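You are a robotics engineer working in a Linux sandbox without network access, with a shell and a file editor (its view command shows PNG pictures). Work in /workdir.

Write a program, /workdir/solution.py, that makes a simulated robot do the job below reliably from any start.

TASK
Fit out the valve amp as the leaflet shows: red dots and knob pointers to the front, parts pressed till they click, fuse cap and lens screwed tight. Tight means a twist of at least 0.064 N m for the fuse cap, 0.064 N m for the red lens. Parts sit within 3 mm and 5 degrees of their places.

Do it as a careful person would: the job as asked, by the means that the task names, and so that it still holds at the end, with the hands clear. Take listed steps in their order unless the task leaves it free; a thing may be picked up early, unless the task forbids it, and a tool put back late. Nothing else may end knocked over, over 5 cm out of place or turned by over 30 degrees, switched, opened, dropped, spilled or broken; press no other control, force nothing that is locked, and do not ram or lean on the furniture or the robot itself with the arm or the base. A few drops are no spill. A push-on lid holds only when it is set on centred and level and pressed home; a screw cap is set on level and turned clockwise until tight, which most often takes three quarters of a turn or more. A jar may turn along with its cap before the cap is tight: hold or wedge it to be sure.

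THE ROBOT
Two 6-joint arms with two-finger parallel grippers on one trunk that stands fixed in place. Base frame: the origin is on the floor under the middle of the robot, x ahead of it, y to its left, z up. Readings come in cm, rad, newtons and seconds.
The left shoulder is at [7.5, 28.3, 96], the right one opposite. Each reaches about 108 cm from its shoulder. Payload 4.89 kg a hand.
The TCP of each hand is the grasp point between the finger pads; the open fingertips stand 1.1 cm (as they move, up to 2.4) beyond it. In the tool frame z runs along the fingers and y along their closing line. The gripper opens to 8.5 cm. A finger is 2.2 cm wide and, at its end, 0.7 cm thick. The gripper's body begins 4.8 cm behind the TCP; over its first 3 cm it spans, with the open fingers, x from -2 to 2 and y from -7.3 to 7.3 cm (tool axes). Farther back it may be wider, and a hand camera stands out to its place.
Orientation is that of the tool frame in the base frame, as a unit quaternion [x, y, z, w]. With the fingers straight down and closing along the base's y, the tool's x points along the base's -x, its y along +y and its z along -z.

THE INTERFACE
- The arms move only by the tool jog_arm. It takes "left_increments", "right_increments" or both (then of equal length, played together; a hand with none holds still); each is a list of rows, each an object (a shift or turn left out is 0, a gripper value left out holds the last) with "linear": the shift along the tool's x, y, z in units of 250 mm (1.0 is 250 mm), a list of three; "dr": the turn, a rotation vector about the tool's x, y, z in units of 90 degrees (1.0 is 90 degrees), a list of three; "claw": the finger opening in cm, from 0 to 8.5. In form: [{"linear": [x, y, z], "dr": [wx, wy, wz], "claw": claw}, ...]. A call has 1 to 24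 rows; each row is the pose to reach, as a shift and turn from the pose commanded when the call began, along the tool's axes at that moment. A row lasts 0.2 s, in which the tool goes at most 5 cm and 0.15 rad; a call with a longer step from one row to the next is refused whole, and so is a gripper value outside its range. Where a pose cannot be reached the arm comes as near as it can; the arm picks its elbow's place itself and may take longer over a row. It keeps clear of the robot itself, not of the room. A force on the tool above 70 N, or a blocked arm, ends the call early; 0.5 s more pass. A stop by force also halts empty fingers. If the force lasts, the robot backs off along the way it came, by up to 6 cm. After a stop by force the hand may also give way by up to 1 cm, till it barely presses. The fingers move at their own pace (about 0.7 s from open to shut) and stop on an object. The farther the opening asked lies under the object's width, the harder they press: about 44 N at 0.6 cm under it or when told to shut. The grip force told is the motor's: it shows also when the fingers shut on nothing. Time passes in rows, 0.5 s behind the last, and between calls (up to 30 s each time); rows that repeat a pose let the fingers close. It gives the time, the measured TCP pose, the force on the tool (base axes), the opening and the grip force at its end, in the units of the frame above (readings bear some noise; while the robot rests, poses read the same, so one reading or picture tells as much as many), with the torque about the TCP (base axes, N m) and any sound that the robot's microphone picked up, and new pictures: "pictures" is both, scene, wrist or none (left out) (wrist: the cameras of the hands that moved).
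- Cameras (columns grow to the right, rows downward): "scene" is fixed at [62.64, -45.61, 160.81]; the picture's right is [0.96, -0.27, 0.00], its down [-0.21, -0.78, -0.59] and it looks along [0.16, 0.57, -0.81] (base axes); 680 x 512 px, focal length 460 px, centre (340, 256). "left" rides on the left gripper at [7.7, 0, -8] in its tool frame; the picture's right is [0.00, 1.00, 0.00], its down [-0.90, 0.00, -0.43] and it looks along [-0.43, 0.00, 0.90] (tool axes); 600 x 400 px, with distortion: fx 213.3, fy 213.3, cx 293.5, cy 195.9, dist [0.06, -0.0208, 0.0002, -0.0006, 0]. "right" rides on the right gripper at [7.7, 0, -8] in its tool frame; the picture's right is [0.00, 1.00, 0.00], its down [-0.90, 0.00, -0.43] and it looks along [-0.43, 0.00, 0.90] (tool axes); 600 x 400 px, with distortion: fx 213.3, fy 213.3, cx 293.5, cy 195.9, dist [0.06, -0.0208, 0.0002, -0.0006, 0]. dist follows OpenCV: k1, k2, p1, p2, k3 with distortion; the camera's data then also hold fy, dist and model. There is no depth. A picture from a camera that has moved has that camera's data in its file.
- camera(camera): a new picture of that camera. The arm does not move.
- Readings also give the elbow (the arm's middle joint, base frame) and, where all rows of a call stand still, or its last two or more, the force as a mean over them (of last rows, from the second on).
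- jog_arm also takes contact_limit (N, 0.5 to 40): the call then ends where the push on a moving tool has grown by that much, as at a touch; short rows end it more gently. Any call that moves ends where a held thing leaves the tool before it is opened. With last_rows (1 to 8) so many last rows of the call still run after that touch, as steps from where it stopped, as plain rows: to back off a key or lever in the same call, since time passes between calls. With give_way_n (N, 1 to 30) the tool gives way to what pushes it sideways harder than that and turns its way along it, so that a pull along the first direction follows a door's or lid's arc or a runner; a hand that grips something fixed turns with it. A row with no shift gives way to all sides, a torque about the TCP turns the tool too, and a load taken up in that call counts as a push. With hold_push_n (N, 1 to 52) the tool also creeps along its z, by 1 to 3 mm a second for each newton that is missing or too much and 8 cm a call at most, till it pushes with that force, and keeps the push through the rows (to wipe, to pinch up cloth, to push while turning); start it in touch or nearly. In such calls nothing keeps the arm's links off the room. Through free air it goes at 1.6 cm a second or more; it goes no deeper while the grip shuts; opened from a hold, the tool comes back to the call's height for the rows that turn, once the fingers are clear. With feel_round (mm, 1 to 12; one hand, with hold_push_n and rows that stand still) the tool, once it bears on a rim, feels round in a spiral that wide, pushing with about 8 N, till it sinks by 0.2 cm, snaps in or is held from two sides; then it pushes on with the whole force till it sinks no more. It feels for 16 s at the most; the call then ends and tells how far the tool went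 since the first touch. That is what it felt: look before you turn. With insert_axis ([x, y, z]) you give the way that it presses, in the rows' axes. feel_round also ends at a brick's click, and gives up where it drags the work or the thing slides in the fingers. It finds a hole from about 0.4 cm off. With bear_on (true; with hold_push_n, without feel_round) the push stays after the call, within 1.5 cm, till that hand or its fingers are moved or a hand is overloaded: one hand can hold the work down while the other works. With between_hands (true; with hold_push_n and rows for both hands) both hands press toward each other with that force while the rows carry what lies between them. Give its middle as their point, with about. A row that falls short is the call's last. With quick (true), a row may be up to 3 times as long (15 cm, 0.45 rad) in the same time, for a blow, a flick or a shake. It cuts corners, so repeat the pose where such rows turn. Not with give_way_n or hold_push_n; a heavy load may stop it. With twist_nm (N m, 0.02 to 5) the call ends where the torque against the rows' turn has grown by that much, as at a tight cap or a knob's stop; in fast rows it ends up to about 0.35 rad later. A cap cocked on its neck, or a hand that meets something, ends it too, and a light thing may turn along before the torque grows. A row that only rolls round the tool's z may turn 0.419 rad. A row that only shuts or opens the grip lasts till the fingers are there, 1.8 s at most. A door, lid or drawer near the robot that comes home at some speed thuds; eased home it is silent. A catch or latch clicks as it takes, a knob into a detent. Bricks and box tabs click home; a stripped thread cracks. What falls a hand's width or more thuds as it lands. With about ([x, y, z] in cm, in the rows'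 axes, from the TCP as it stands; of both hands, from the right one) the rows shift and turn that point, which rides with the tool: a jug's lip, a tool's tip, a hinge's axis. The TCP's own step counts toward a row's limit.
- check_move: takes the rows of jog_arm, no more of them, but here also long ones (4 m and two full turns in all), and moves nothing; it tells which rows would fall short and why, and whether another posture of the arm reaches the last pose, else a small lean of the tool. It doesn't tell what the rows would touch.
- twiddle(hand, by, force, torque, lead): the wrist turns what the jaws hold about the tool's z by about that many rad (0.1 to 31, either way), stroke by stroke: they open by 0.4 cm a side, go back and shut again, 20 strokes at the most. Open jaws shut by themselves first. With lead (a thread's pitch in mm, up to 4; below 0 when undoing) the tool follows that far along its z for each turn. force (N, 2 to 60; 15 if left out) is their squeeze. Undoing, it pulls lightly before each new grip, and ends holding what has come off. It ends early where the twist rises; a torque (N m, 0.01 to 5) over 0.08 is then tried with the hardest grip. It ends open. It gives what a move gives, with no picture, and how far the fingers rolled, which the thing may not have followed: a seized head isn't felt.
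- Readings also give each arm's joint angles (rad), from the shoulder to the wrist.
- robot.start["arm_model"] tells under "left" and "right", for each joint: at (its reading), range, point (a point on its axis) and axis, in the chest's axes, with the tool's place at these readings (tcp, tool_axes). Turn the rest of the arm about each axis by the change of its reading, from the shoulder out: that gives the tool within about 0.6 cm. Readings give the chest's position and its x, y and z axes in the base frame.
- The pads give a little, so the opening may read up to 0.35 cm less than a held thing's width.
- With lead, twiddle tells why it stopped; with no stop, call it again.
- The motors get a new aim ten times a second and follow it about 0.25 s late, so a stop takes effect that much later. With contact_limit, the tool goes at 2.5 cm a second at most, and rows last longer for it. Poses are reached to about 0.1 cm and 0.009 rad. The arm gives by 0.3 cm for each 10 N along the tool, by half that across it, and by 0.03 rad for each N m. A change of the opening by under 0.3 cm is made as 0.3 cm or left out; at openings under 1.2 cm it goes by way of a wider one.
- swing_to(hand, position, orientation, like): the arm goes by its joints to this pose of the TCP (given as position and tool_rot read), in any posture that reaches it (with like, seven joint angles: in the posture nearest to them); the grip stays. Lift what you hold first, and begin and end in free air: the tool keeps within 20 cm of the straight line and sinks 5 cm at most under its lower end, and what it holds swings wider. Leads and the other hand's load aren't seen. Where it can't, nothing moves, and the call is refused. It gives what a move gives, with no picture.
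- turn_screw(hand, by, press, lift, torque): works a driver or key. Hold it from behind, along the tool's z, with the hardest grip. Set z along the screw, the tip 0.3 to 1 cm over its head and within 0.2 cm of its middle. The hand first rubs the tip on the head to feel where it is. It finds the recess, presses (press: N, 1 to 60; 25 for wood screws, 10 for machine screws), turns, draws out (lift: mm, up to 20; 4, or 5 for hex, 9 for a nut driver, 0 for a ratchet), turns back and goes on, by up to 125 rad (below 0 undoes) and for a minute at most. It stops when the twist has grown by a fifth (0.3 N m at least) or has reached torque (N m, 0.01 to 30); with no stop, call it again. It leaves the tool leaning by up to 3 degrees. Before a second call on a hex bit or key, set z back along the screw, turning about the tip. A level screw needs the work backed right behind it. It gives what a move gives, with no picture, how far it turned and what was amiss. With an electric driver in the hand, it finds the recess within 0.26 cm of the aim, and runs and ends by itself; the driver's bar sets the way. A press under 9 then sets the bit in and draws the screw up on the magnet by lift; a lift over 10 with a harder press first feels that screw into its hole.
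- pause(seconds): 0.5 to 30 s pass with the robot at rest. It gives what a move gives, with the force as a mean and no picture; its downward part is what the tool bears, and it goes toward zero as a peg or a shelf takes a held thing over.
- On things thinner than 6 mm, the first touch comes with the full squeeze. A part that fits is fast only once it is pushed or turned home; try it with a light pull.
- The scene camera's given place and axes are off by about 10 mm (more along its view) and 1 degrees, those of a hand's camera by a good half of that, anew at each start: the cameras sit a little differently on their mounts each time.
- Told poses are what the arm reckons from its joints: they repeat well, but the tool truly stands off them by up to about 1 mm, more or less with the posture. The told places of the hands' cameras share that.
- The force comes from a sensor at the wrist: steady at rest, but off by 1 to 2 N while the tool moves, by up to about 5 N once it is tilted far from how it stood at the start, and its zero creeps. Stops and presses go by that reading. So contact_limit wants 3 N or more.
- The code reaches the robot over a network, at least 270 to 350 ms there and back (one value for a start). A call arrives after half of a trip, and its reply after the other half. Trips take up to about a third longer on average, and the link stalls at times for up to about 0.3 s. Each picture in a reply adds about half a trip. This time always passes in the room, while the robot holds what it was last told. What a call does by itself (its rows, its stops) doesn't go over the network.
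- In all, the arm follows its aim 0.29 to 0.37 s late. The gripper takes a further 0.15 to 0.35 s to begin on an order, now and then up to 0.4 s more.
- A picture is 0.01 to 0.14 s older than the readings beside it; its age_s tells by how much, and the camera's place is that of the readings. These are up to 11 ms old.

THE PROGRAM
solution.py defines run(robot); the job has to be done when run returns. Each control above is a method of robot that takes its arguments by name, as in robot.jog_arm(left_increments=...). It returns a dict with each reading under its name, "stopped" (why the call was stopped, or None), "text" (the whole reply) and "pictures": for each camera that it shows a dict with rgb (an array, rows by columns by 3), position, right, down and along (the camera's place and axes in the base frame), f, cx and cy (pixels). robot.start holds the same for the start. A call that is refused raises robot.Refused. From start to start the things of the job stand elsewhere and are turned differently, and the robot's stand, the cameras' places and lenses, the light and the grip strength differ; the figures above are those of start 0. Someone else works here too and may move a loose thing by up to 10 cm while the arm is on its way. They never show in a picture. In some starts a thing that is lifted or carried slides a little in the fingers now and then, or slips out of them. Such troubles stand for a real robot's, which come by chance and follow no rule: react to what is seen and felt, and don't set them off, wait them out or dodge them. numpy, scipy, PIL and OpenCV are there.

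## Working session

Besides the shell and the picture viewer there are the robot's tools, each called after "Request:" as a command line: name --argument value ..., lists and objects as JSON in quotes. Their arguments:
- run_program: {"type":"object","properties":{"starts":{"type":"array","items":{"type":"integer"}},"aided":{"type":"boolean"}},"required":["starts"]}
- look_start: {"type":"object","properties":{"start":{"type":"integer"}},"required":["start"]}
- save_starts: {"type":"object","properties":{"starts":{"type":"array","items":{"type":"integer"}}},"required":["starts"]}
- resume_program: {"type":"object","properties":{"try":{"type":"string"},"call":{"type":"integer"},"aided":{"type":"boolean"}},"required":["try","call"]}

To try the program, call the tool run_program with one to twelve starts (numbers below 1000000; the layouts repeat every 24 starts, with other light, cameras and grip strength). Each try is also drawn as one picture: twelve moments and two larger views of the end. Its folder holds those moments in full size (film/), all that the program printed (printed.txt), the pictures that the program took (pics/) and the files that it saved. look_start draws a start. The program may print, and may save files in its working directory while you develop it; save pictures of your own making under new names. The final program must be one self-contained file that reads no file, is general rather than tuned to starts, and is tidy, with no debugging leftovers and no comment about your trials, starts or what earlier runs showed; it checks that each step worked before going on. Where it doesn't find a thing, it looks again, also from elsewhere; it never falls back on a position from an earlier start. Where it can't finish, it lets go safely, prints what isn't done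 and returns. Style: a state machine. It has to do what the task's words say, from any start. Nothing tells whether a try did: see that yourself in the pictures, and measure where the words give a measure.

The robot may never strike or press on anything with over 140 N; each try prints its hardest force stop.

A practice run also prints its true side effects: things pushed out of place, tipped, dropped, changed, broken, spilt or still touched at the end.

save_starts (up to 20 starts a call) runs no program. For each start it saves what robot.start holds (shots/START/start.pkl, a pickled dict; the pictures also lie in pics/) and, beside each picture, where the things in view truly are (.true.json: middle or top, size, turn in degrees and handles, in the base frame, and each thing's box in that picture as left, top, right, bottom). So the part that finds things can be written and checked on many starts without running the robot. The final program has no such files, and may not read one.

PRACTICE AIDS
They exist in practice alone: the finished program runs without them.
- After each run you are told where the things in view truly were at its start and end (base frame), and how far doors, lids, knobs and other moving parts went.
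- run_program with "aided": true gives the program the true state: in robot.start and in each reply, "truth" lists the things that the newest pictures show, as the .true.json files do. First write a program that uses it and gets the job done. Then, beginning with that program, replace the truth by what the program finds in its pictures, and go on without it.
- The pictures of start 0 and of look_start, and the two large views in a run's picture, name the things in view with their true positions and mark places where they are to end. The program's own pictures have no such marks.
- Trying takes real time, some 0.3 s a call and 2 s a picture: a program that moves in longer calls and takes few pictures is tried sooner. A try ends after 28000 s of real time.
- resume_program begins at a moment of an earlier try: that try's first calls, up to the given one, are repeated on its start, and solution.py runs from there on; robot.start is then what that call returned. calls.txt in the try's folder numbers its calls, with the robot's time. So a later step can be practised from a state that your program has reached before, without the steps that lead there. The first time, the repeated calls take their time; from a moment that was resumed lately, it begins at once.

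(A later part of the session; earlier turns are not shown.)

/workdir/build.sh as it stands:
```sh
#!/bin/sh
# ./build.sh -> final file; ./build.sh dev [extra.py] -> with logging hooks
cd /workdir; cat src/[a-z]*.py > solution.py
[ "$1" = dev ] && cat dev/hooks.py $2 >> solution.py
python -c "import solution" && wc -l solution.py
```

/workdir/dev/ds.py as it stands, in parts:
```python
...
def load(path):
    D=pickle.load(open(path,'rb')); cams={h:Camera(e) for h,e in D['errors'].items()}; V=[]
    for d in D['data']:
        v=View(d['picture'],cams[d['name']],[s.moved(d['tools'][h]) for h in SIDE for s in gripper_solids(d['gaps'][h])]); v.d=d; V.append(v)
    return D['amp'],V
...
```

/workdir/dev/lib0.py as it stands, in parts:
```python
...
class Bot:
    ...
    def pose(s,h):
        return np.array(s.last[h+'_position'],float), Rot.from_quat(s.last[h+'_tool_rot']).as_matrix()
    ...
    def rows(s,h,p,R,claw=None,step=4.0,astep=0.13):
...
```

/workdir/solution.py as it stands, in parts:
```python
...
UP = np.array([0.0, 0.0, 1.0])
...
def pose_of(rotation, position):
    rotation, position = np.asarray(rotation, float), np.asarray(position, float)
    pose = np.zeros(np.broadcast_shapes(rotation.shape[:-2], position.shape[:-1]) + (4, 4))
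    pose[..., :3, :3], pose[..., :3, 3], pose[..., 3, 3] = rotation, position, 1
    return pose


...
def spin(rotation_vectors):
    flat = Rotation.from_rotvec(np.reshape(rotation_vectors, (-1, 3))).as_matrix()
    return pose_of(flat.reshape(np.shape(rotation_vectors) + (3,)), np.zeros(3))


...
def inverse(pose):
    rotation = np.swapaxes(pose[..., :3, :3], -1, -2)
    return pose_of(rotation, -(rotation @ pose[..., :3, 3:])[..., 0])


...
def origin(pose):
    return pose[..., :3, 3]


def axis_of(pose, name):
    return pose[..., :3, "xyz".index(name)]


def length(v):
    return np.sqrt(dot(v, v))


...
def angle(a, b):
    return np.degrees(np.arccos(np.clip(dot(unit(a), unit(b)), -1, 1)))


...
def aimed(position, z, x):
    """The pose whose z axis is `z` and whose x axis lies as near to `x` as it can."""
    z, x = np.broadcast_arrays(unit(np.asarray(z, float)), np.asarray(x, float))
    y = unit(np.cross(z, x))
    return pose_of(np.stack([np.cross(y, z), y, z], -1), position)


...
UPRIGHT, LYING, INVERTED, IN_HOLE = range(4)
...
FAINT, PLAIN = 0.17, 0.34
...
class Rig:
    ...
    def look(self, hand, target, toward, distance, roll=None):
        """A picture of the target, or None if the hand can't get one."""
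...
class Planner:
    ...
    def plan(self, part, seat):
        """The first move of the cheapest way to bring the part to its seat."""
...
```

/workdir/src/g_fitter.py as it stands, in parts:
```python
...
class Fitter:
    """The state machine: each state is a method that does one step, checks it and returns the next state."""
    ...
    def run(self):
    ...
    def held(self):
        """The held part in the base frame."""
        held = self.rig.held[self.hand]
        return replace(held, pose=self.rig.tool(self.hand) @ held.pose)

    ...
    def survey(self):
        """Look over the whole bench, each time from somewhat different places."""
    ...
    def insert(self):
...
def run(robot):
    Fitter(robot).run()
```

Request:
run_program --starts '[0,12]' --aided true

```text
start 0: the program ran to its end; ended at 9 s after 4 calls; force stops 0; side effects: none; picture: runs/013_start0/film.png
truly, at the start (base frame, cm): mains fuse middle [73.0, -12.5, 76.1], turned -90.0 degrees; black power valve middle [88.5, 43.5, 79.2], turned -65.0 degrees; black power valve middle [88.5, 37.0, 79.2], turned -120.0 degrees; brown rectifier valve middle [88.5, 30.5, 79.2], turned -75.0 degrees; can capacitor middle [80.3, 53.3, 75.6], turned 176.0 degrees; can capacitor middle [74.7, 53.2, 75.6], turned 179.0 degrees; small valve middle [73.5, 43.0, 77.5], turned -70.0 degrees; valve shield middle [70.9, -16.1, 77.4], turned 87.0 degrees; small valve middle [73.5, 37.0, 77.5], turned -115.0 degrees; valve shield middle [98.8, -16.1, 75.4], turned 30.0 degrees; small valve middle [73.5, 31.0, 77.5], turned -60.0 degrees; valve shield middle [87.9, -10.7, 75.9], turned 165.0 degrees; cream knob middle [84.3, -11.5, 75.3], turned -60.0 degrees; cream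 knob middle [84.3, -16.9, 75.3], turned -130.0 degrees; cream knob middle [84.3, -22.3, 75.3], turned -105.0 degrees; cream knob middle [78.8, -11.5, 75.3], turned -40.0 degrees
truly, at the end (base frame, cm): mains fuse middle [73.0, -12.5, 76.1], turned -90.0 degrees; black power valve middle [88.5, 43.5, 79.2], turned -65.0 degrees; black power valve middle [88.5, 37.0, 79.2], turned -120.0 degrees; brown rectifier valve middle [88.5, 30.5, 79.2], turned -75.0 degrees; can capacitor middle [80.3, 53.3, 75.6], turned 176.0 degrees; can capacitor middle [74.7, 53.2, 75.6], turned 179.0 degrees; small valve middle [73.5, 43.0, 77.5], turned -70.0 degrees; valve shield middle [70.9, -16.1, 77.4], turned 87.0 degrees; small valve middle [73.5, 37.0, 77.5], turned -115.0 degrees; valve shield middle [98.8, -16.1, 75.4], turned 30.0 degrees; small valve middle [73.5, 31.0, 77.5], turned -60.0 degrees; valve shield middle [87.9, -10.7, 75.9], turned 165.0 degrees; cream knob middle [84.3, -11.5, 75.3], turned -60.0 degrees; cream knob middle [84.3, -16.9, 75.3], turned -130.0 degrees; cream knob middle [84.3, -22.3, 75.3], turned -105.0 degrees; cream knob middle [78.8, -11.5, 75.3], turned -40.0 degrees
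File "solution.py", line 1113, in view
    picture = picture or self.call("camera", camera=name)["pictures"][name]
                         ~~~~~~~~~^^^^^^^^^^^^^^^^^^^^^^^
  File "solution.py", line 1898, in g
    r=f(self,*a,**k); after(self,r,*a,**k); return r
                      ~~~~~^^^^^^^^^^^^^^^
  File "solution.py", line 1905, in _call
    SHOTS.append(dict(name=h,picture=pic,truth=r.get('truth'),tools={x:rig.tool(x) for x in SIDE},gaps={x:rig.gap(x) for x in SIDE},time=r['time'],state=CUR.get('state'),amp=f.bench.amp,
                                                                                                                                         ~^^^^^^^^
KeyError: 'time'

END left 19 fitted 0 t 8.4 cpu2

start 12: the program ran to its end; ended at 9 s after 4 calls; force stops 0; side effects: none; picture: runs/013_start12/film.png
truly, at the start (base frame, cm): mains fuse middle [68.0, -12.5, 76.1], turned -90.0 degrees; black power valve middle [83.5, 43.5, 79.2], turned -65.0 degrees; black power valve middle [83.5, 37.0, 79.2], turned -120.0 degrees; brown rectifier valve middle [83.5, 30.5, 79.2], turned -75.0 degrees; can capacitor middle [73.1, 51.7, 75.6], turned -174.0 degrees; can capacitor middle [76.5, 33.5, 78.2], turned -55.0 degrees; small valve middle [68.5, 43.0, 77.5], turned -70.0 degrees; valve shield middle [69.1, -17.4, 75.9], turned 62.0 degrees; small valve middle [68.5, 37.0, 77.5], turned -115.0 degrees; valve shield middle [85.3, -13.2, 75.9], turned -153.0 degrees; small valve middle [68.5, 31.0, 77.5], turned -60.0 degrees; valve shield middle [94.1, -19.6, 75.4], turned 22.0 degrees; cream knob middle [79.3, -11.5, 75.3], turned -60.0 degrees; cream knob middle [79.3, -16.9, 75.3], turned -130.0 degrees; cream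 knob middle [79.3, -22.3, 75.3], turned -105.0 degrees; cream knob middle [73.8, -11.5, 75.3], turned -40.0 degrees
truly, at the end (base frame, cm): mains fuse middle [68.0, -12.5, 76.1], turned -90.0 degrees; black power valve middle [83.5, 43.5, 79.2], turned -65.0 degrees; black power valve middle [83.5, 37.0, 79.2], turned -120.0 degrees; brown rectifier valve middle [83.5, 30.5, 79.2], turned -75.0 degrees; can capacitor middle [73.1, 51.7, 75.6], turned -174.0 degrees; can capacitor middle [76.5, 33.5, 78.2], turned -55.0 degrees; small valve middle [68.5, 43.0, 77.5], turned -70.0 degrees; valve shield middle [69.1, -17.4, 75.9], turned 62.0 degrees; small valve middle [68.5, 37.0, 77.5], turned -115.0 degrees; valve shield middle [85.3, -13.2, 75.9], turned -153.0 degrees; small valve middle [68.5, 31.0, 77.5], turned -60.0 degrees; valve shield middle [94.1, -19.6, 75.4], turned 22.0 degrees; cream knob middle [79.3, -11.5, 75.3], turned -60.0 degrees; cream knob middle [79.3, -16.9, 75.3], turned -130.0 degrees; cream knob middle [79.3, -22.3, 75.3], turned -105.0 degrees; cream knob middle [73.8, -11.5, 75.3], turned -40.0 degrees
File "solution.py", line 1113, in view
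    picture = picture or self.call("camera", camera=name)["pictures"][name]
                         ~~~~~~~~~^^^^^^^^^^^^^^^^^^^^^^^
  File "solution.py", line 1898, in g
    r=f(self,*a,**k); after(self,r,*a,**k); return r
                      ~~~~~^^^^^^^^^^^^^^^
  File "solution.py", line 1905, in _call
    SHOTS.append(dict(name=h,picture=pic,truth=r.get('truth'),tools={x:rig.tool(x) for x in SIDE},gaps={x:rig.gap(x) for x in SIDE},time=r['time'],state=CUR.get('state'),amp=f.bench.amp,
                                                                                                                                         ~^^^^^^^^
KeyError: 'time'

END left 19 fitted 0 t 8.2 cpu2
```

```bash
cd /workdir && sed -i "s/time=r\['time'\]/time=rig.readings['time']/" dev/hooks.py && ./build.sh dev
```

```text
1934 solution.py
```

Request:
run_program --starts '[0]' --aided true

```text
start 0: the program ran to its end; ended at 89 s after 51 calls; force stops 0; side effects: none; picture: runs/014_start0/film.png
truly, at the start (base frame, cm): mains fuse middle [73.0, -12.5, 76.1], turned -90.0 degrees; black power valve middle [88.5, 43.5, 79.2], turned -65.0 degrees; black power valve middle [88.5, 37.0, 79.2], turned -120.0 degrees; brown rectifier valve middle [88.5, 30.5, 79.2], turned -75.0 degrees; can capacitor middle [80.3, 53.3, 75.6], turned 176.0 degrees; can capacitor middle [74.7, 53.2, 75.6], turned 179.0 degrees; small valve middle [73.5, 43.0, 77.5], turned -70.0 degrees; valve shield middle [70.9, -16.1, 77.4], turned 87.0 degrees; small valve middle [73.5, 37.0, 77.5], turned -115.0 degrees; valve shield middle [98.8, -16.1, 75.4], turned 30.0 degrees; small valve middle [73.5, 31.0, 77.5], turned -60.0 degrees; valve shield middle [87.9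, -10.7, 75.9], turned 165.0 degrees; cream knob middle [84.3, -11.5, 75.3], turned -60.0 degrees; cream knob middle [84.3, -16.9, 75.3], turned -130.0 degrees; cream knob middle [84.3, -22.3, 75.3], turned -105.0 degrees; cream knob middle [78.8, -11.5, 75.3], turned -40.0 degrees
truly, at the end (base frame, cm): black power valve middle [88.5, 43.5, 79.2], turned -65.0 degrees; black power valve middle [88.5, 37.0, 79.2], turned -120.0 degrees; brown rectifier valve middle [88.5, 30.5, 79.2], turned -75.0 degrees; can capacitor middle [80.3, 53.3, 75.6], turned 176.0 degrees; can capacitor middle [74.7, 53.2, 75.6], turned 179.0 degrees; small valve middle [73.5, 43.0, 77.5], turned -70.0 degrees; valve shield middle [70.9, -16.1, 77.4], turned 87.0 degrees; small valve middle [73.5, 37.0, 77.5], turned -115.0 degrees; valve shield middle [98.8, -16.1, 75.4], turned 30.0 degrees; small valve middle [73.5, 31.0, 77.5], turned -60.0 degrees; valve shield middle [87.9, -10.7, 75.9], turned 165.0 degrees; cream knob middle [84.3, -11.5, 75.3], turned -60.0 degrees; cream knob middle [84.3, -16.9, 75.3], turned -130.0 degrees; cream knob middle [84.3, -22.3, 75.3], turned -105.0 degrees; cream knob middle [78.8, -11.5, 75.3], turned -40.0 degrees; fuse cap middle [78.5, -16.9, 75.6], turned -90.0 degrees
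Traceback (most recent call last):
  File "solution.py", line 1931, in run
    try: f.run()
         ~~~~~^^
  File "solution.py", line 1483, in run
    state = state()
  File "solution.py", line 1926, in g
    def g(self): CUR['state']=n; return f(self)
                                        ~^^^^^^
  File "solution.py", line 1898, in g
    r=f(self,*a,**k); after(self,r,*a,**k); return r
  File "solution.py", line 1571, in take_stock
    doubtful += bench.loose[-1:] * (part.stance != IN_HOLE and part.merit < PLAIN)
                ~~~~~~~~~~~~~~~~~^~~~~~~~~~~~~~~~~~~~~~~~~~~~~~~~~~~~~~~~~~~~~~~~~
TypeError: can't multiply sequence by non-int of type 'numpy.bool'

END left 19 fitted 0 t 88.8 cpu9
```

```bash
cd /workdir && python - <<'E'
s=open('src/g_fitter.py').read()
s=s.replace("""                    doubtful += bench.loose[-1:] * (part.stance != IN_HOLE and part.merit < PLAIN)
""","""                    if part.stance != IN_HOLE and part.merit < PLAIN:
                        doubtful.append(bench.loose[-1])
""")
open('src/g_fitter.py','w').write(s)
E
cat > dev/mock.py <<'E'
import sys,os,pickle,numpy as np
sys.path.insert(0,'/workdir'); os.makedirs('/tmp/mock',exist_ok=True); os.chdir('/tmp/mock')
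import solution as S
from solution import *
s=int(sys.argv[1]); D=pickle.load(open(f'/workdir/runs/012_start{s}/survey.pkl','rb'))['data']
class R:
    class Refused(Exception): pass
    def __init__(r):
        r.start=pickle.load(open(f'/workdir/shots/{s}/start.pkl','rb')); r.x={k:v for k,v in r.start.items() if k!='pictures'}; r.n=0
    def tool(r,h): return pose_of(Rotation.from_quat(r.x[h+'_tool_rot']).as_matrix(),r.x[h+'_position'])
    def camera(r,camera):
        T=r.tool(camera); d=min([d for d in D if d['name']==camera],key=lambda d:length(origin(d['tools'][camera])-origin(T))+.05*angle(axis_of(T,'x'),axis_of(d['tools'][camera],'x')))
        return dict(pictures={camera:d['picture']},truth=d['truth'])
    def jog_arm(r,**k):
        h='left' if 'left_increments' in k else 'right'; rows=k[h+'_increments']; assert 0<len(rows)<=24
        P=[np.eye(4)]+[pose_of(spin(np.array(w.get('dr',[0,0,0]))*np.pi/2)[:3,:3],25*np.array(w.get('linear',[0,0,0]))) for w in rows]
        for a,b in zip(P,P[1:]): assert length(origin(a)-origin(b))<=5 and Rotation.from_matrix((inverse(a)@b)[:3,:3]).magnitude()<=.15
        T=r.tool(h)@P[-1]; r.x[h+'_position']=origin(T); r.x[h+'_tool_rot']=Rotation.from_matrix(T[:3,:3]).as_quat(); r.x['time']+=.2*len(rows)+.9
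        f=S.CUR['f']
        if 'claw' in rows[-1]: r.x[h+'_finger_gap']=max(rows[-1]['claw'],f.plan.width if f.plan and len(rows)==1 else 0)
        tight='twist_nm' in k and (r.n:=None) is None if False else False
        if 'twist_nm' in k: r.n+=1; tight=r.n%3==0
        r.x[h+'_moment']=[0,0,.1*tight]
        return dict(r.x,stopped='twist' if tight else None,text='',heard='snap' if 'feel_round' in k else None)
ex=Fitter.examine; Fitter.examine=lambda f,h,p:[f.rig.look(h,p.middle,UP,18)]
def rm(f,h,p,v): p.marked=True; p.pose=aimed(origin(p.pose),axis_of(p.pose,'z'),[-1,0,0])
Fitter.read_mark=rm; sh=Fitter.see_held; Fitter.see_held=lambda f,v,m:(f.rig.held[f.hand].pose.copy(),sh(f,v,m),True)[2] if not f.bench.fitted else True
S.FAINT=.17; j=S.judge; S.judge=lambda *a:np.maximum(j(*a),.09 if len(a[1])==1 else -9)
S.run(R())
E
sed -i "/tight='twist_nm' in k and/c\        tight=False" dev/mock.py; ./build.sh dev; time python dev/mock.py 12; grep -v "call" /tmp/mock/log.txt | cut -c1-150 | tail -12
```

```text
1935 solution.py
108 the power valve has shifted in the fingers
108 line_up: the power valve does not sit right in the fingers
111 the power valve has shifted in the fingers
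149 the power valve has shifted in the fingers
149 line_up: the power valve does not sit right in the fingers
152 the power valve has shifted in the fingers
158 the power valve has shifted in the fingers
185 the power valve has shifted in the fingers
185 line_up: the power valve does not sit right in the fingers
188 the power valve has shifted in the fingers
196 the power valve has shifted in the fingers
196 line_up: the power valve does not sit right in the fingers
242 the power valve has shifted in the fingers
END left 0 fitted 19 t 1135.1999999999994 cpu190
 897   plan 3.0 right tilt0 lean0 tip2.0 w 0.6 -> None
 919   inserted over-0.40
 919 ## fuse fitted
 926   plan 2.2 right tilt0 lean0 tip0.6 w 1.88 -> None
 953   inserted over-0.40
 972 ## fuse cap fitted
 979   plan 7.4 right tilt108 lean40 tip0.2 w 1.8 -> [ -9. -21. 270.   1.   0.   0.]
1010   plan 24.4 left tilt90 lean5 tip0.2 w 1.8 -> [ -9.5  33.  270.    1.    0.    0. ]
1045   plan 18.2 left tilt38 lean54 tip0.3 w 1.8 -> [ -9. -21. 180.   0.   0.   0.]
1088   plan 3.9 right tilt0 lean0 tip0.1 w 1.8 -> None
1106   inserted over-0.40
1128 ## lens fitted
real	2m45.657s
user	3m8.853s
sys	0m0.862s
```

Request:
run_program --starts '[0,12]' --aided true

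```text
start 0: the program ran to its end; ended at 1774 s after 660 calls; force stops 0; side effects: none; picture: runs/015_start0/film.png
truly, at the start (base frame, cm): mains fuse middle [73.0, -12.5, 76.1], turned -90.0 degrees; black power valve middle [88.5, 43.5, 79.2], turned -65.0 degrees; black power valve middle [88.5, 37.0, 79.2], turned -120.0 degrees; brown rectifier valve middle [88.5, 30.5, 79.2], turned -75.0 degrees; can capacitor middle [80.3, 53.3, 75.6], turned 176.0 degrees; can capacitor middle [74.7, 53.2, 75.6], turned 179.0 degrees; small valve middle [73.5, 43.0, 77.5], turned -70.0 degrees; valve shield middle [70.9, -16.1, 77.4], turned 87.0 degrees; small valve middle [73.5, 37.0, 77.5], turned -115.0 degrees; valve shield middle [98.8, -16.1, 75.4], turned 30.0 degrees; small valve middle [73.5, 31.0, 77.5], turned -60.0 degrees; valve shield middle [87.9, -10.7, 75.9], turned 165.0 degrees; cream knob middle [84.3, -11.5, 75.3], turned -60.0 degrees; cream knob middle [84.3, -16.9, 75.3], turned -130.0 degrees; cream knob middle [84.3, -22.3, 75.3], turned -105.0 degrees; cream knob middle [78.8, -11.5, 75.3], turned -40.0 degrees
truly, at the end (base frame, cm): black power valve middle [87.3, 14.3, 84.3], turned -86.0 degrees; black power valve middle [87.3, 20.1, 84.3], turned -89.0 degrees; brown rectifier valve middle [86.5, 26.3, 76.3], turned 94.0 degrees; can capacitor middle [80.3, 53.3, 75.6], turned 176.0 degrees; can capacitor middle [74.7, 53.2, 75.6], turned 179.0 degrees; small valve middle [73.5, 43.0, 77.5], turned -70.0 degrees; valve shield middle [70.9, -16.1, 77.4], turned 87.0 degrees; small valve middle [73.5, 37.0, 77.5], turned -115.0 degrees; valve shield middle [98.8, -16.1, 75.4], turned 30.0 degrees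; small valve middle [73.5, 31.0, 77.5], turned -60.0 degrees; valve shield middle [87.9, -10.7, 75.9], turned 165.0 degrees; cream knob middle [84.3, -11.5, 75.3], turned -60.0 degrees; cream knob middle [84.3, -16.9, 75.3], turned -130.0 degrees; cream knob middle [84.3, -22.3, 75.3], turned -105.0 degrees; cream knob middle [78.8, -11.5, 75.3], turned -40.0 degrees; fuse cap middle [78.5, -16.9, 75.6], turned -90.0 degrees
239 insert: the power valve did not go home
346 insert: the power valve did not go home
349 the power valve has shifted in the fingers
460 insert: the power valve did not go home
608 insert: the power valve did not go home
658 the power valve has shifted in the fingers
717 insert: the power valve did not go home
836 insert: the power valve did not go home
980 insert: the power valve did not go home
1138 insert: the power valve did not go home
1319 insert: the rectifier did not go home
1433 insert: the rectifier did not go home
1557 insert: the rectifier did not go home
1604 the rectifier is no longer where it was
1653 inspect: no way to move the rectifier
1671 inspect: no way to move the rectifier
1688 inspect: no way to move the rectifier
1707 inspect: no way to move the rectifier
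1728 inspect: no way to move the rectifier
1746 inspect: no way to move the rectifier
1765 inspect: no way to move the rectifier
1765 not done:
END left 0 fitted 2 t 1773.8 cpu83

start 12: the program ran to its end; ended at 1303 s after 463 calls; force stops 0; side effects: none; picture: runs/015_start12/film.png
truly, at the start (base frame, cm): mains fuse middle [68.0, -12.5, 76.1], turned -90.0 degrees; black power valve middle [83.5, 43.5, 79.2], turned -65.0 degrees; black power valve middle [83.5, 37.0, 79.2], turned -120.0 degrees; brown rectifier valve middle [83.5, 30.5, 79.2], turned -75.0 degrees; can capacitor middle [73.1, 51.7, 75.6], turned -174.0 degrees; can capacitor middle [76.5, 33.5, 78.2], turned -55.0 degrees; small valve middle [68.5, 43.0, 77.5], turned -70.0 degrees; valve shield middle [69.1, -17.4, 75.9], turned 62.0 degrees; small valve middle [68.5, 37.0, 77.5], turned -115.0 degrees; valve shield middle [85.3, -13.2, 75.9], turned -153.0 degrees; small valve middle [68.5, 31.0, 77.5], turned -60.0 degrees; valve shield middle [94.1, -19.6, 75.4], turned 22.0 degrees; cream knob middle [79.3, -11.5, 75.3], turned -60.0 degrees; cream knob middle [79.3, -16.9, 75.3], turned -130.0 degrees; cream knob middle [79.3, -22.3, 75.3], turned -105.0 degrees; cream knob middle [73.8, -11.5, 75.3], turned -40.0 degrees
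truly, at the end (base frame, cm): black power valve middle [82.3, 20.0, 84.3], turned -92.0 degrees; black power valve middle [83.6, 43.4, 79.2], turned -79.0 degrees; brown rectifier valve middle [83.5, 30.4, 79.2], turned -75.0 degrees; can capacitor middle [73.1, 51.7, 75.6], turned -174.0 degrees; can capacitor middle [76.5, 33.4, 78.2], turned -55.0 degrees; small valve middle [68.5, 43.0, 77.5], turned -70.0 degrees; valve shield middle [69.4, -17.5, 75.9], turned -21.0 degrees; small valve middle [68.5, 37.0, 77.5], turned -115.0 degrees; valve shield middle [85.0, -13.1, 75.9], turned 155.0 degrees; small valve middle [68.5, 31.0, 77.5], turned -60.0 degrees; valve shield middle [94.1, -19.6, 75.4], turned 22.0 degrees; cream knob middle [79.3, -11.6, 75.3], turned -60.0 degrees; cream knob middle [79.3, -17.0, 75.3], turned -130.0 degrees; cream knob middle [79.3, -22.4, 75.3], turned -105.0 degrees; cream knob middle [73.8, -11.6, 75.3], turned -40.0 degrees; fuse cap middle [73.5, -17.0, 75.6], turned -90.0 degrees
244 insert: the power valve did not go home
409 insert: the power valve did not go home
524 insert: the power valve did not go home
661 insert: the power valve did not go home
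782 insert: the power valve did not go home
890 insert: the power valve did not go home
1006 insert: the power valve did not go home
1123 insert: the power valve did not go home
1245 insert: the power valve did not go home
1288 inspect: no way to move the power valve
1298 inspect: no way to move the power valve
1298 not done:
END left 0 fitted 1 t 1303.3 cpu63
```

```bash
cd /workdir; cut -c1-190 runs/015_start0/log.txt | head -44; echo; grep -B3 "fitted" runs/015_start0/log.txt | cut -c1-190
```

```text
  86   amp [81.48  8.5  79.74] -0.04 ['left', 'right'] True
 123   exam r 2 shield [-10.6 -24.6   0.    0.   -0.    0. ] m0.26 ERR[-0.04 -0.03 -0.01] tilt0
 149   exam l 3 capacitor [-1.2 44.8 -3.6  1.  -0.   1.3] m0.34 ERR[ 0.03 -0.01  0.02] tilt90
 149   stock cag0.49 rec0.37 pow0.37 pow0.38 cap0.34 cap0.34 kno0.51 kno0.45 kno0.44 kno0.42 fus0.55 len0.40 shi0.40 shi0.37 shi0.26 sma0.30 sma0.26 sma0.22 fus0.26
 159   exam l 2 power valve [  7.  35. 180.   3.   0.   0.] m0.31 ERR[ 0.02 -0.01  0.08] tilt0 yaw-25.0
 159   mark 2 ERR[ 0.02 -0.01  0.08] tilt0 yaw0.3
 159   plan 1.4 left tilt0 lean0 tip5.2 w 2.9 -> None
 181   held True [-0.88  0.42] ERR[ 0.12 -0.01  0.12] tilt1 yaw0.0
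 187    call 4.5 F [ 0.7 -0.7 -1. ] M0.010 gap 2.88 over0.15  stopped in row 7 (left hand): the force on the tool changed by as much
 205    call 32 4 F [-1.5 -1.4  8.6] M-0.010 gap 2.88 over0.10  None : [-0.03, 0.04, -0.02]
 222    call 42 4 F [-4.  -2.3  6.6] M-0.010 gap 2.88 over0.09  None h: [0.01, 0.04, -0.01]
 239    call 52 4 F [-2.5 -3.2  6.7] M-0.020 gap 2.88 over0.08  None h: [-0.07, -0.15, 0.0]
 239 ## insert: the power valve did not go home
 242   held True  ERR[0.06 0.05 0.05] tilt3 yaw0.2
 248   held True  ERR[0.04 0.07 0.01] tilt1 yaw0.2
 255    call 4.5 F [ 0.4  0.  -0.6] M0.000 gap 2.88 over0.03  stopped in row 7 (left hand): the force on the tool changed by as much
 268   exam l 2 power valve [  7.   28.5 180.    3.    0.    0. ] m0.31 ERR[ 0.02 -0.    0.08] tilt0 yaw30.0
 268   mark 2 ERR[ 0.02 -0.    0.08] tilt0 yaw0.2
 268   plan 1.9 left tilt0 lean0 tip5.2 w 2.9 -> None
 288   held True [-1.71  0.25] ERR[0.04 0.01 1.24] tilt0 yaw-1.9
 294    call 4.5 F [-0.2  0.   0.3] M-0.010 gap 2.8 over1.26  stopped in row 5 (left hand): the force on the tool changed by as much
 312    call 32 4 F [-4.   4.1  6.7] M-0.010 gap 2.8 over1.18  None : [0.03, -0.11, -0.07]
 329    call 42 4 F [-0.2  1.   6.2] M0.000 gap 2.8 over1.13  None : [-0.11, 0.12, -0.05]
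 346    call 52 4 F [-3.7  0.9  6.4] M-0.020 gap 2.8 over1.08  None : [-0.01, 0.05, -0.05]
 346 ## insert: the power valve did not go home
 349 ## the power valve has shifted in the fingers
 349   held True  ERR[ 0.08 -0.07 -0.21] tilt2 yaw-1.8
 358   held True  ERR[-0.08  0.09 -0.15] tilt0 yaw-2.2
 382   exam l 2 power valve [  7.1  35.  180.    3.    0.    0. ] m0.29 ERR[-0.04  0.07  0.06] tilt0 yaw-30.0
 382   mark 2 ERR[-0.04  0.07  0.06] tilt0 yaw-0.8
 382   plan 1.8 left tilt0 lean0 tip5.6 w 2.9 -> None
 402   held True [6.56 0.32] ERR[ 0.01 -0.04  0.17] tilt0 yaw-0.6
 409    call 4.5 F [ 0.2 -0.6  1.1] M-0.010 gap 2.88 over0.22  stopped in row 7 (left hand): the force on the tool changed by as much
 426    call 32 4 F [2.4 1.  6.1] M0.020 gap 2.8 over0.12  None : [-0.16, -0.1, -0.06]
 443    call 42 4 F [-8.6 -7.7  8.2] M-0.040 gap 2.8 over0.11  None h: [0.32, 0.25, -0.01]
 460    call 52 4 F [ 7.2 -7.1  5.7] M-0.030 gap 2.8 over0.09  None  [-0.58, -0.14, -0.03]
 460 ## insert: the power valve did not go home
 463   held True  ERR[-0.09 -0.02  0.05] tilt3 yaw-9.0
 470   held True  ERR[-0.07  0.03  0.08] tilt2 yaw-9.1
 476    call 4.5 F [ 0.4 -0.9 -0.8] M-0.010 gap 2.8 over0.96  stopped in row 5 (left hand): the force on the tool changed by as much
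 481    call 8 4 F [-0.4 -0.7  0.1] M-0.010 gap 2.8 over0.03  stopped in row 8 (left hand): it sank and bears again, or is held from  [-0.16, -0.17, -0.95]
 482    call 4.5 F [ 0.3 -0.6 -0.5] M-0.010 gap 2.8 over0.03  stopped in row 3 (left hand): the force on the tool changed by as much
 494   exam l 2 power valve [  7.   28.5 180.    3.    0.    0. ] m0.33 ERR[0.05 0.02 0.06] tilt0 yaw-172.0
 518   mark 6 ERR[0.05 0.02 0.06] tilt0 yaw-0.9

1036    call 4.5 F [-1.   0.   0.5] M-0.010 gap 2.88 over0.10  stopped in row 7 (left hand): the force on the tool changed by as much
1045    call 32 4 F [-1.4 -1.5  0. ] M0.010 gap 2.88 over-0.10 snap stopped in row 8 (left hand): it sank and bears again, or is held from  [-0.02, -0.01, -0.18]
1045   inserted over-0.10
1045 ## power valve fitted
--
1220    call 32 4 F [-8.9  4.2  5.3] M-0.010 gap 2.88 over0.09  None : [0.38, -0.13, -0.01]
1226    call 42 4 F [-4.3  1.6  1.8] M-0.060 gap 2.88 over-0.28 snap stopped in row 8 (left hand): it sank and bears again, or is held from : [-0.32, 0.11, -0.39]
1226   inserted over-0.28
1226 ## power valve fitted
```

```bash
cd /workdir && ls && wc -l src/* dev/* && cat build.sh && cat dev/hooks.py
```

```text
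build.sh
dev
log.txt
pics
runs
shots
solution.py
src
start0
tools_list.py
v
   269 src/a_geometry.py
   235 src/b_models.py
   338 src/c_vision.py
   235 src/d_bench.py
   204 src/e_motion.py
   170 src/f_planning.py
   428 src/g_fitter.py
    21 dev/amps.py
    67 dev/ba0.py
     0 dev/cal0.pkl
    20 dev/det.py
    63 dev/ds.py
    21 dev/e1.py
    29 dev/e2.py
    32 dev/e3.py
    45 dev/e4.py
    34 dev/e5.py
    29 dev/e6.py
   181 dev/gt.pkl
    24 dev/gt.py
    56 dev/hooks.py
   100 dev/lib0.py
    36 dev/m1.py
    29 dev/mock.py
    17 dev/mont.py
    24 dev/plantest.py
    14 dev/recal.py
    12 dev/showdet.py
    62 dev/x_survey.py
  2795 total
#!/bin/sh
# ./build.sh -> final file; ./build.sh dev [extra.py] -> with logging hooks
cd /workdir; cat src/[a-z]*.py > solution.py
[ "$1" = dev ] && cat dev/hooks.py $2 >> solution.py
python -c "import solution" && wc -l solution.py


# ======== dev hooks
import pickle,time,traceback,builtins
LOG=open('log.txt','w'); CUR={}; SHOTS=[]; np.set_printoptions(precision=2,suppress=True,linewidth=200)
def log(*a): builtins.print('%4.0f'%CUR['f'].rig.readings['time'] if CUR else '',*a,file=LOG,flush=True)
def print(*a):
    log('##',*a)
    if 'fitted' not in str(a): builtins.print('%.0f'%CUR['f'].rig.readings['time'],str(a[0])[:90])
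NAMES={'power valve':'black power valve','rectifier':'brown rectifier valve','capacitor':'can capacitor','small valve':'small valve','shield':'valve shield','knob':'cream knob','fuse':'mains fuse','fuse cap':'fuse cap','lens':'red lens','cage':'cage'}
def terr(p):
    T=[t for t in CUR.get('truth') or [] if t['name']==NAMES[p.kind.name]]
    if not T: return ''
    t=min(T,key=lambda t:length(p.middle-t['centre'])); s='ERR%s tilt%s'%(p.middle-t['centre'],t['tilt'])
    return s+(' yaw%.1f'%wrap(heading(axis_of(p.pose,'x'))-t['yaw']+90) if p.kind.mark and t['tilt']<20 else '')
def desc(p): return '%s %s m%.2f %s'%(p.kind.name,p.spot.round(1) if p.spot is not None else 'seat',p.merit,terr(p))
def patch(cls,name,after):
    f=getattr(cls,name)
    def g(self,*a,**k):
        r=f(self,*a,**k); after(self,r,*a,**k); return r
    g.__name__=name; setattr(cls,name,g)
def _call(rig,r,control,**k):
    if r.get('truth'): CUR['truth']=r['truth']
    h=k.get('camera') or ('left' if 'left_increments' in k else 'right')
    if control=='camera':
        pic=dict(r['pictures'][h]); pic['rgb']=cv2.imencode('.jpg',pic['rgb'],[1,93])[1]; f=CUR['f']
        SHOTS.append(dict(name=h,picture=pic,truth=r.get('truth'),tools={x:rig.tool(x) for x in SIDE},gaps={x:rig.gap(x) for x in SIDE},time=rig.readings['time'],state=CUR.get('state'),amp=f.bench.amp,
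            held=rig.held.get(h) and (rig.held[h].kind.name,rig.held[h].pose),part=f.part and (f.part.kind.name,f.part.pose,f.part.spot),
            loose=[(p.kind.name,p.pose,p.spot) for p in f.bench.loose],fitted=[(p.kind.name,p.pose) for p in f.bench.fitted]))
    elif r['stopped'] or r.get('heard') or 'hold_push_n' in k or 'twist_nm' in k:
        f=CUR['f']; o={x:y for x,y in k.items() if 'incr' not in x and x!='insert_axis'}
        log('   call',*o.values(),'F',rig.force(h),'M%.3f'%r[h+'_moment'][2],'gap',r[h+'_finger_gap'],'over%.2f'%f.height_over_target() if rig.held[h] else '',r.get('heard') or '',str(r['stopped'])[:70],*[l[-22:] for l in r['text'].split('\n') if 'first touch' in l])
patch(Rig,'call',_call)
patch(Fitter,'examine',lambda f,r,h,p:log('  exam',h[0],len(r),desc(p)))
patch(Fitter,'read_mark',lambda f,r,h,p,v:log('  mark',len(v),terr(p)))
_fm=find_mark
def find_mark(*a):
    r=_fm(*a); CUR['mark']=r; return r
patch(Fitter,'see_held',lambda f,r,v,m:log('  held',r,np.array(CUR.get('mark',0)) if m else '',terr(f.held)))
patch(Fitter,'take_stock',lambda f,r:log('  stock',*['%s%.2f'%(p.kind.name[:3],p.merit) for p in f.bench.loose]))
patch(Fitter,'survey',lambda f,r:log('  amp',origin(f.bench.amp),heading(axis_of(f.bench.amp,'x')).round(2),f.planner.hands,bool(f.bench.leaflet)))
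def _plan(f,r):
    if r==f.pick: P=f.plan; log('  plan %.1f'%P.cost,P.hand,'tilt%.0f lean%.0f'%(angle(axis_of(P.grasp,'z'),-UP),angle(axis_of(f.part.pose@P.grasp,'z'),-UP)),'tip%.1f'%place(P.grasp,[(0,0,fingertip(P.width))])[0,2],'w',P.width,'->',P.target.spot)
patch(Fitter,'inspect',_plan)
patch(Fitter,'insert',lambda f,r:log('  inserted over%.2f'%f.height_over_target()))
for n in 'find_amp survey look_around take_stock choose inspect pick lift carry line_up set_down insert screw release recover'.split():
    def mk(n,f):
        def g(self): CUR['state']=n; return f(self)
        g.__name__=n; return g
    setattr(Fitter,n,mk(n,getattr(Fitter,n)))
def run(robot):
    f=CUR['f']=Fitter(robot); globals().get('setup',lambda f:0)(f)
    try: f.run()
    except Exception: builtins.print(traceback.format_exc()[-700:]); log(traceback.format_exc())
    builtins.print('END left',len(f.jobs),'fitted',len(f.bench.fitted),'t',f.rig.readings['time'],'cpu%.0f'%time.process_time())
    pickle.dump(dict(data=SHOTS,amp=f.bench.amp,errors={h:c.error for h,c in f.rig.cameras.items()},greys={h:c.grey for h,c in f.rig.cameras.items()},leaflet=f.bench.leaflet and (f.bench.leaflet.pose,f.bench.leaflet.half)),open('shots.pkl','wb'))
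```

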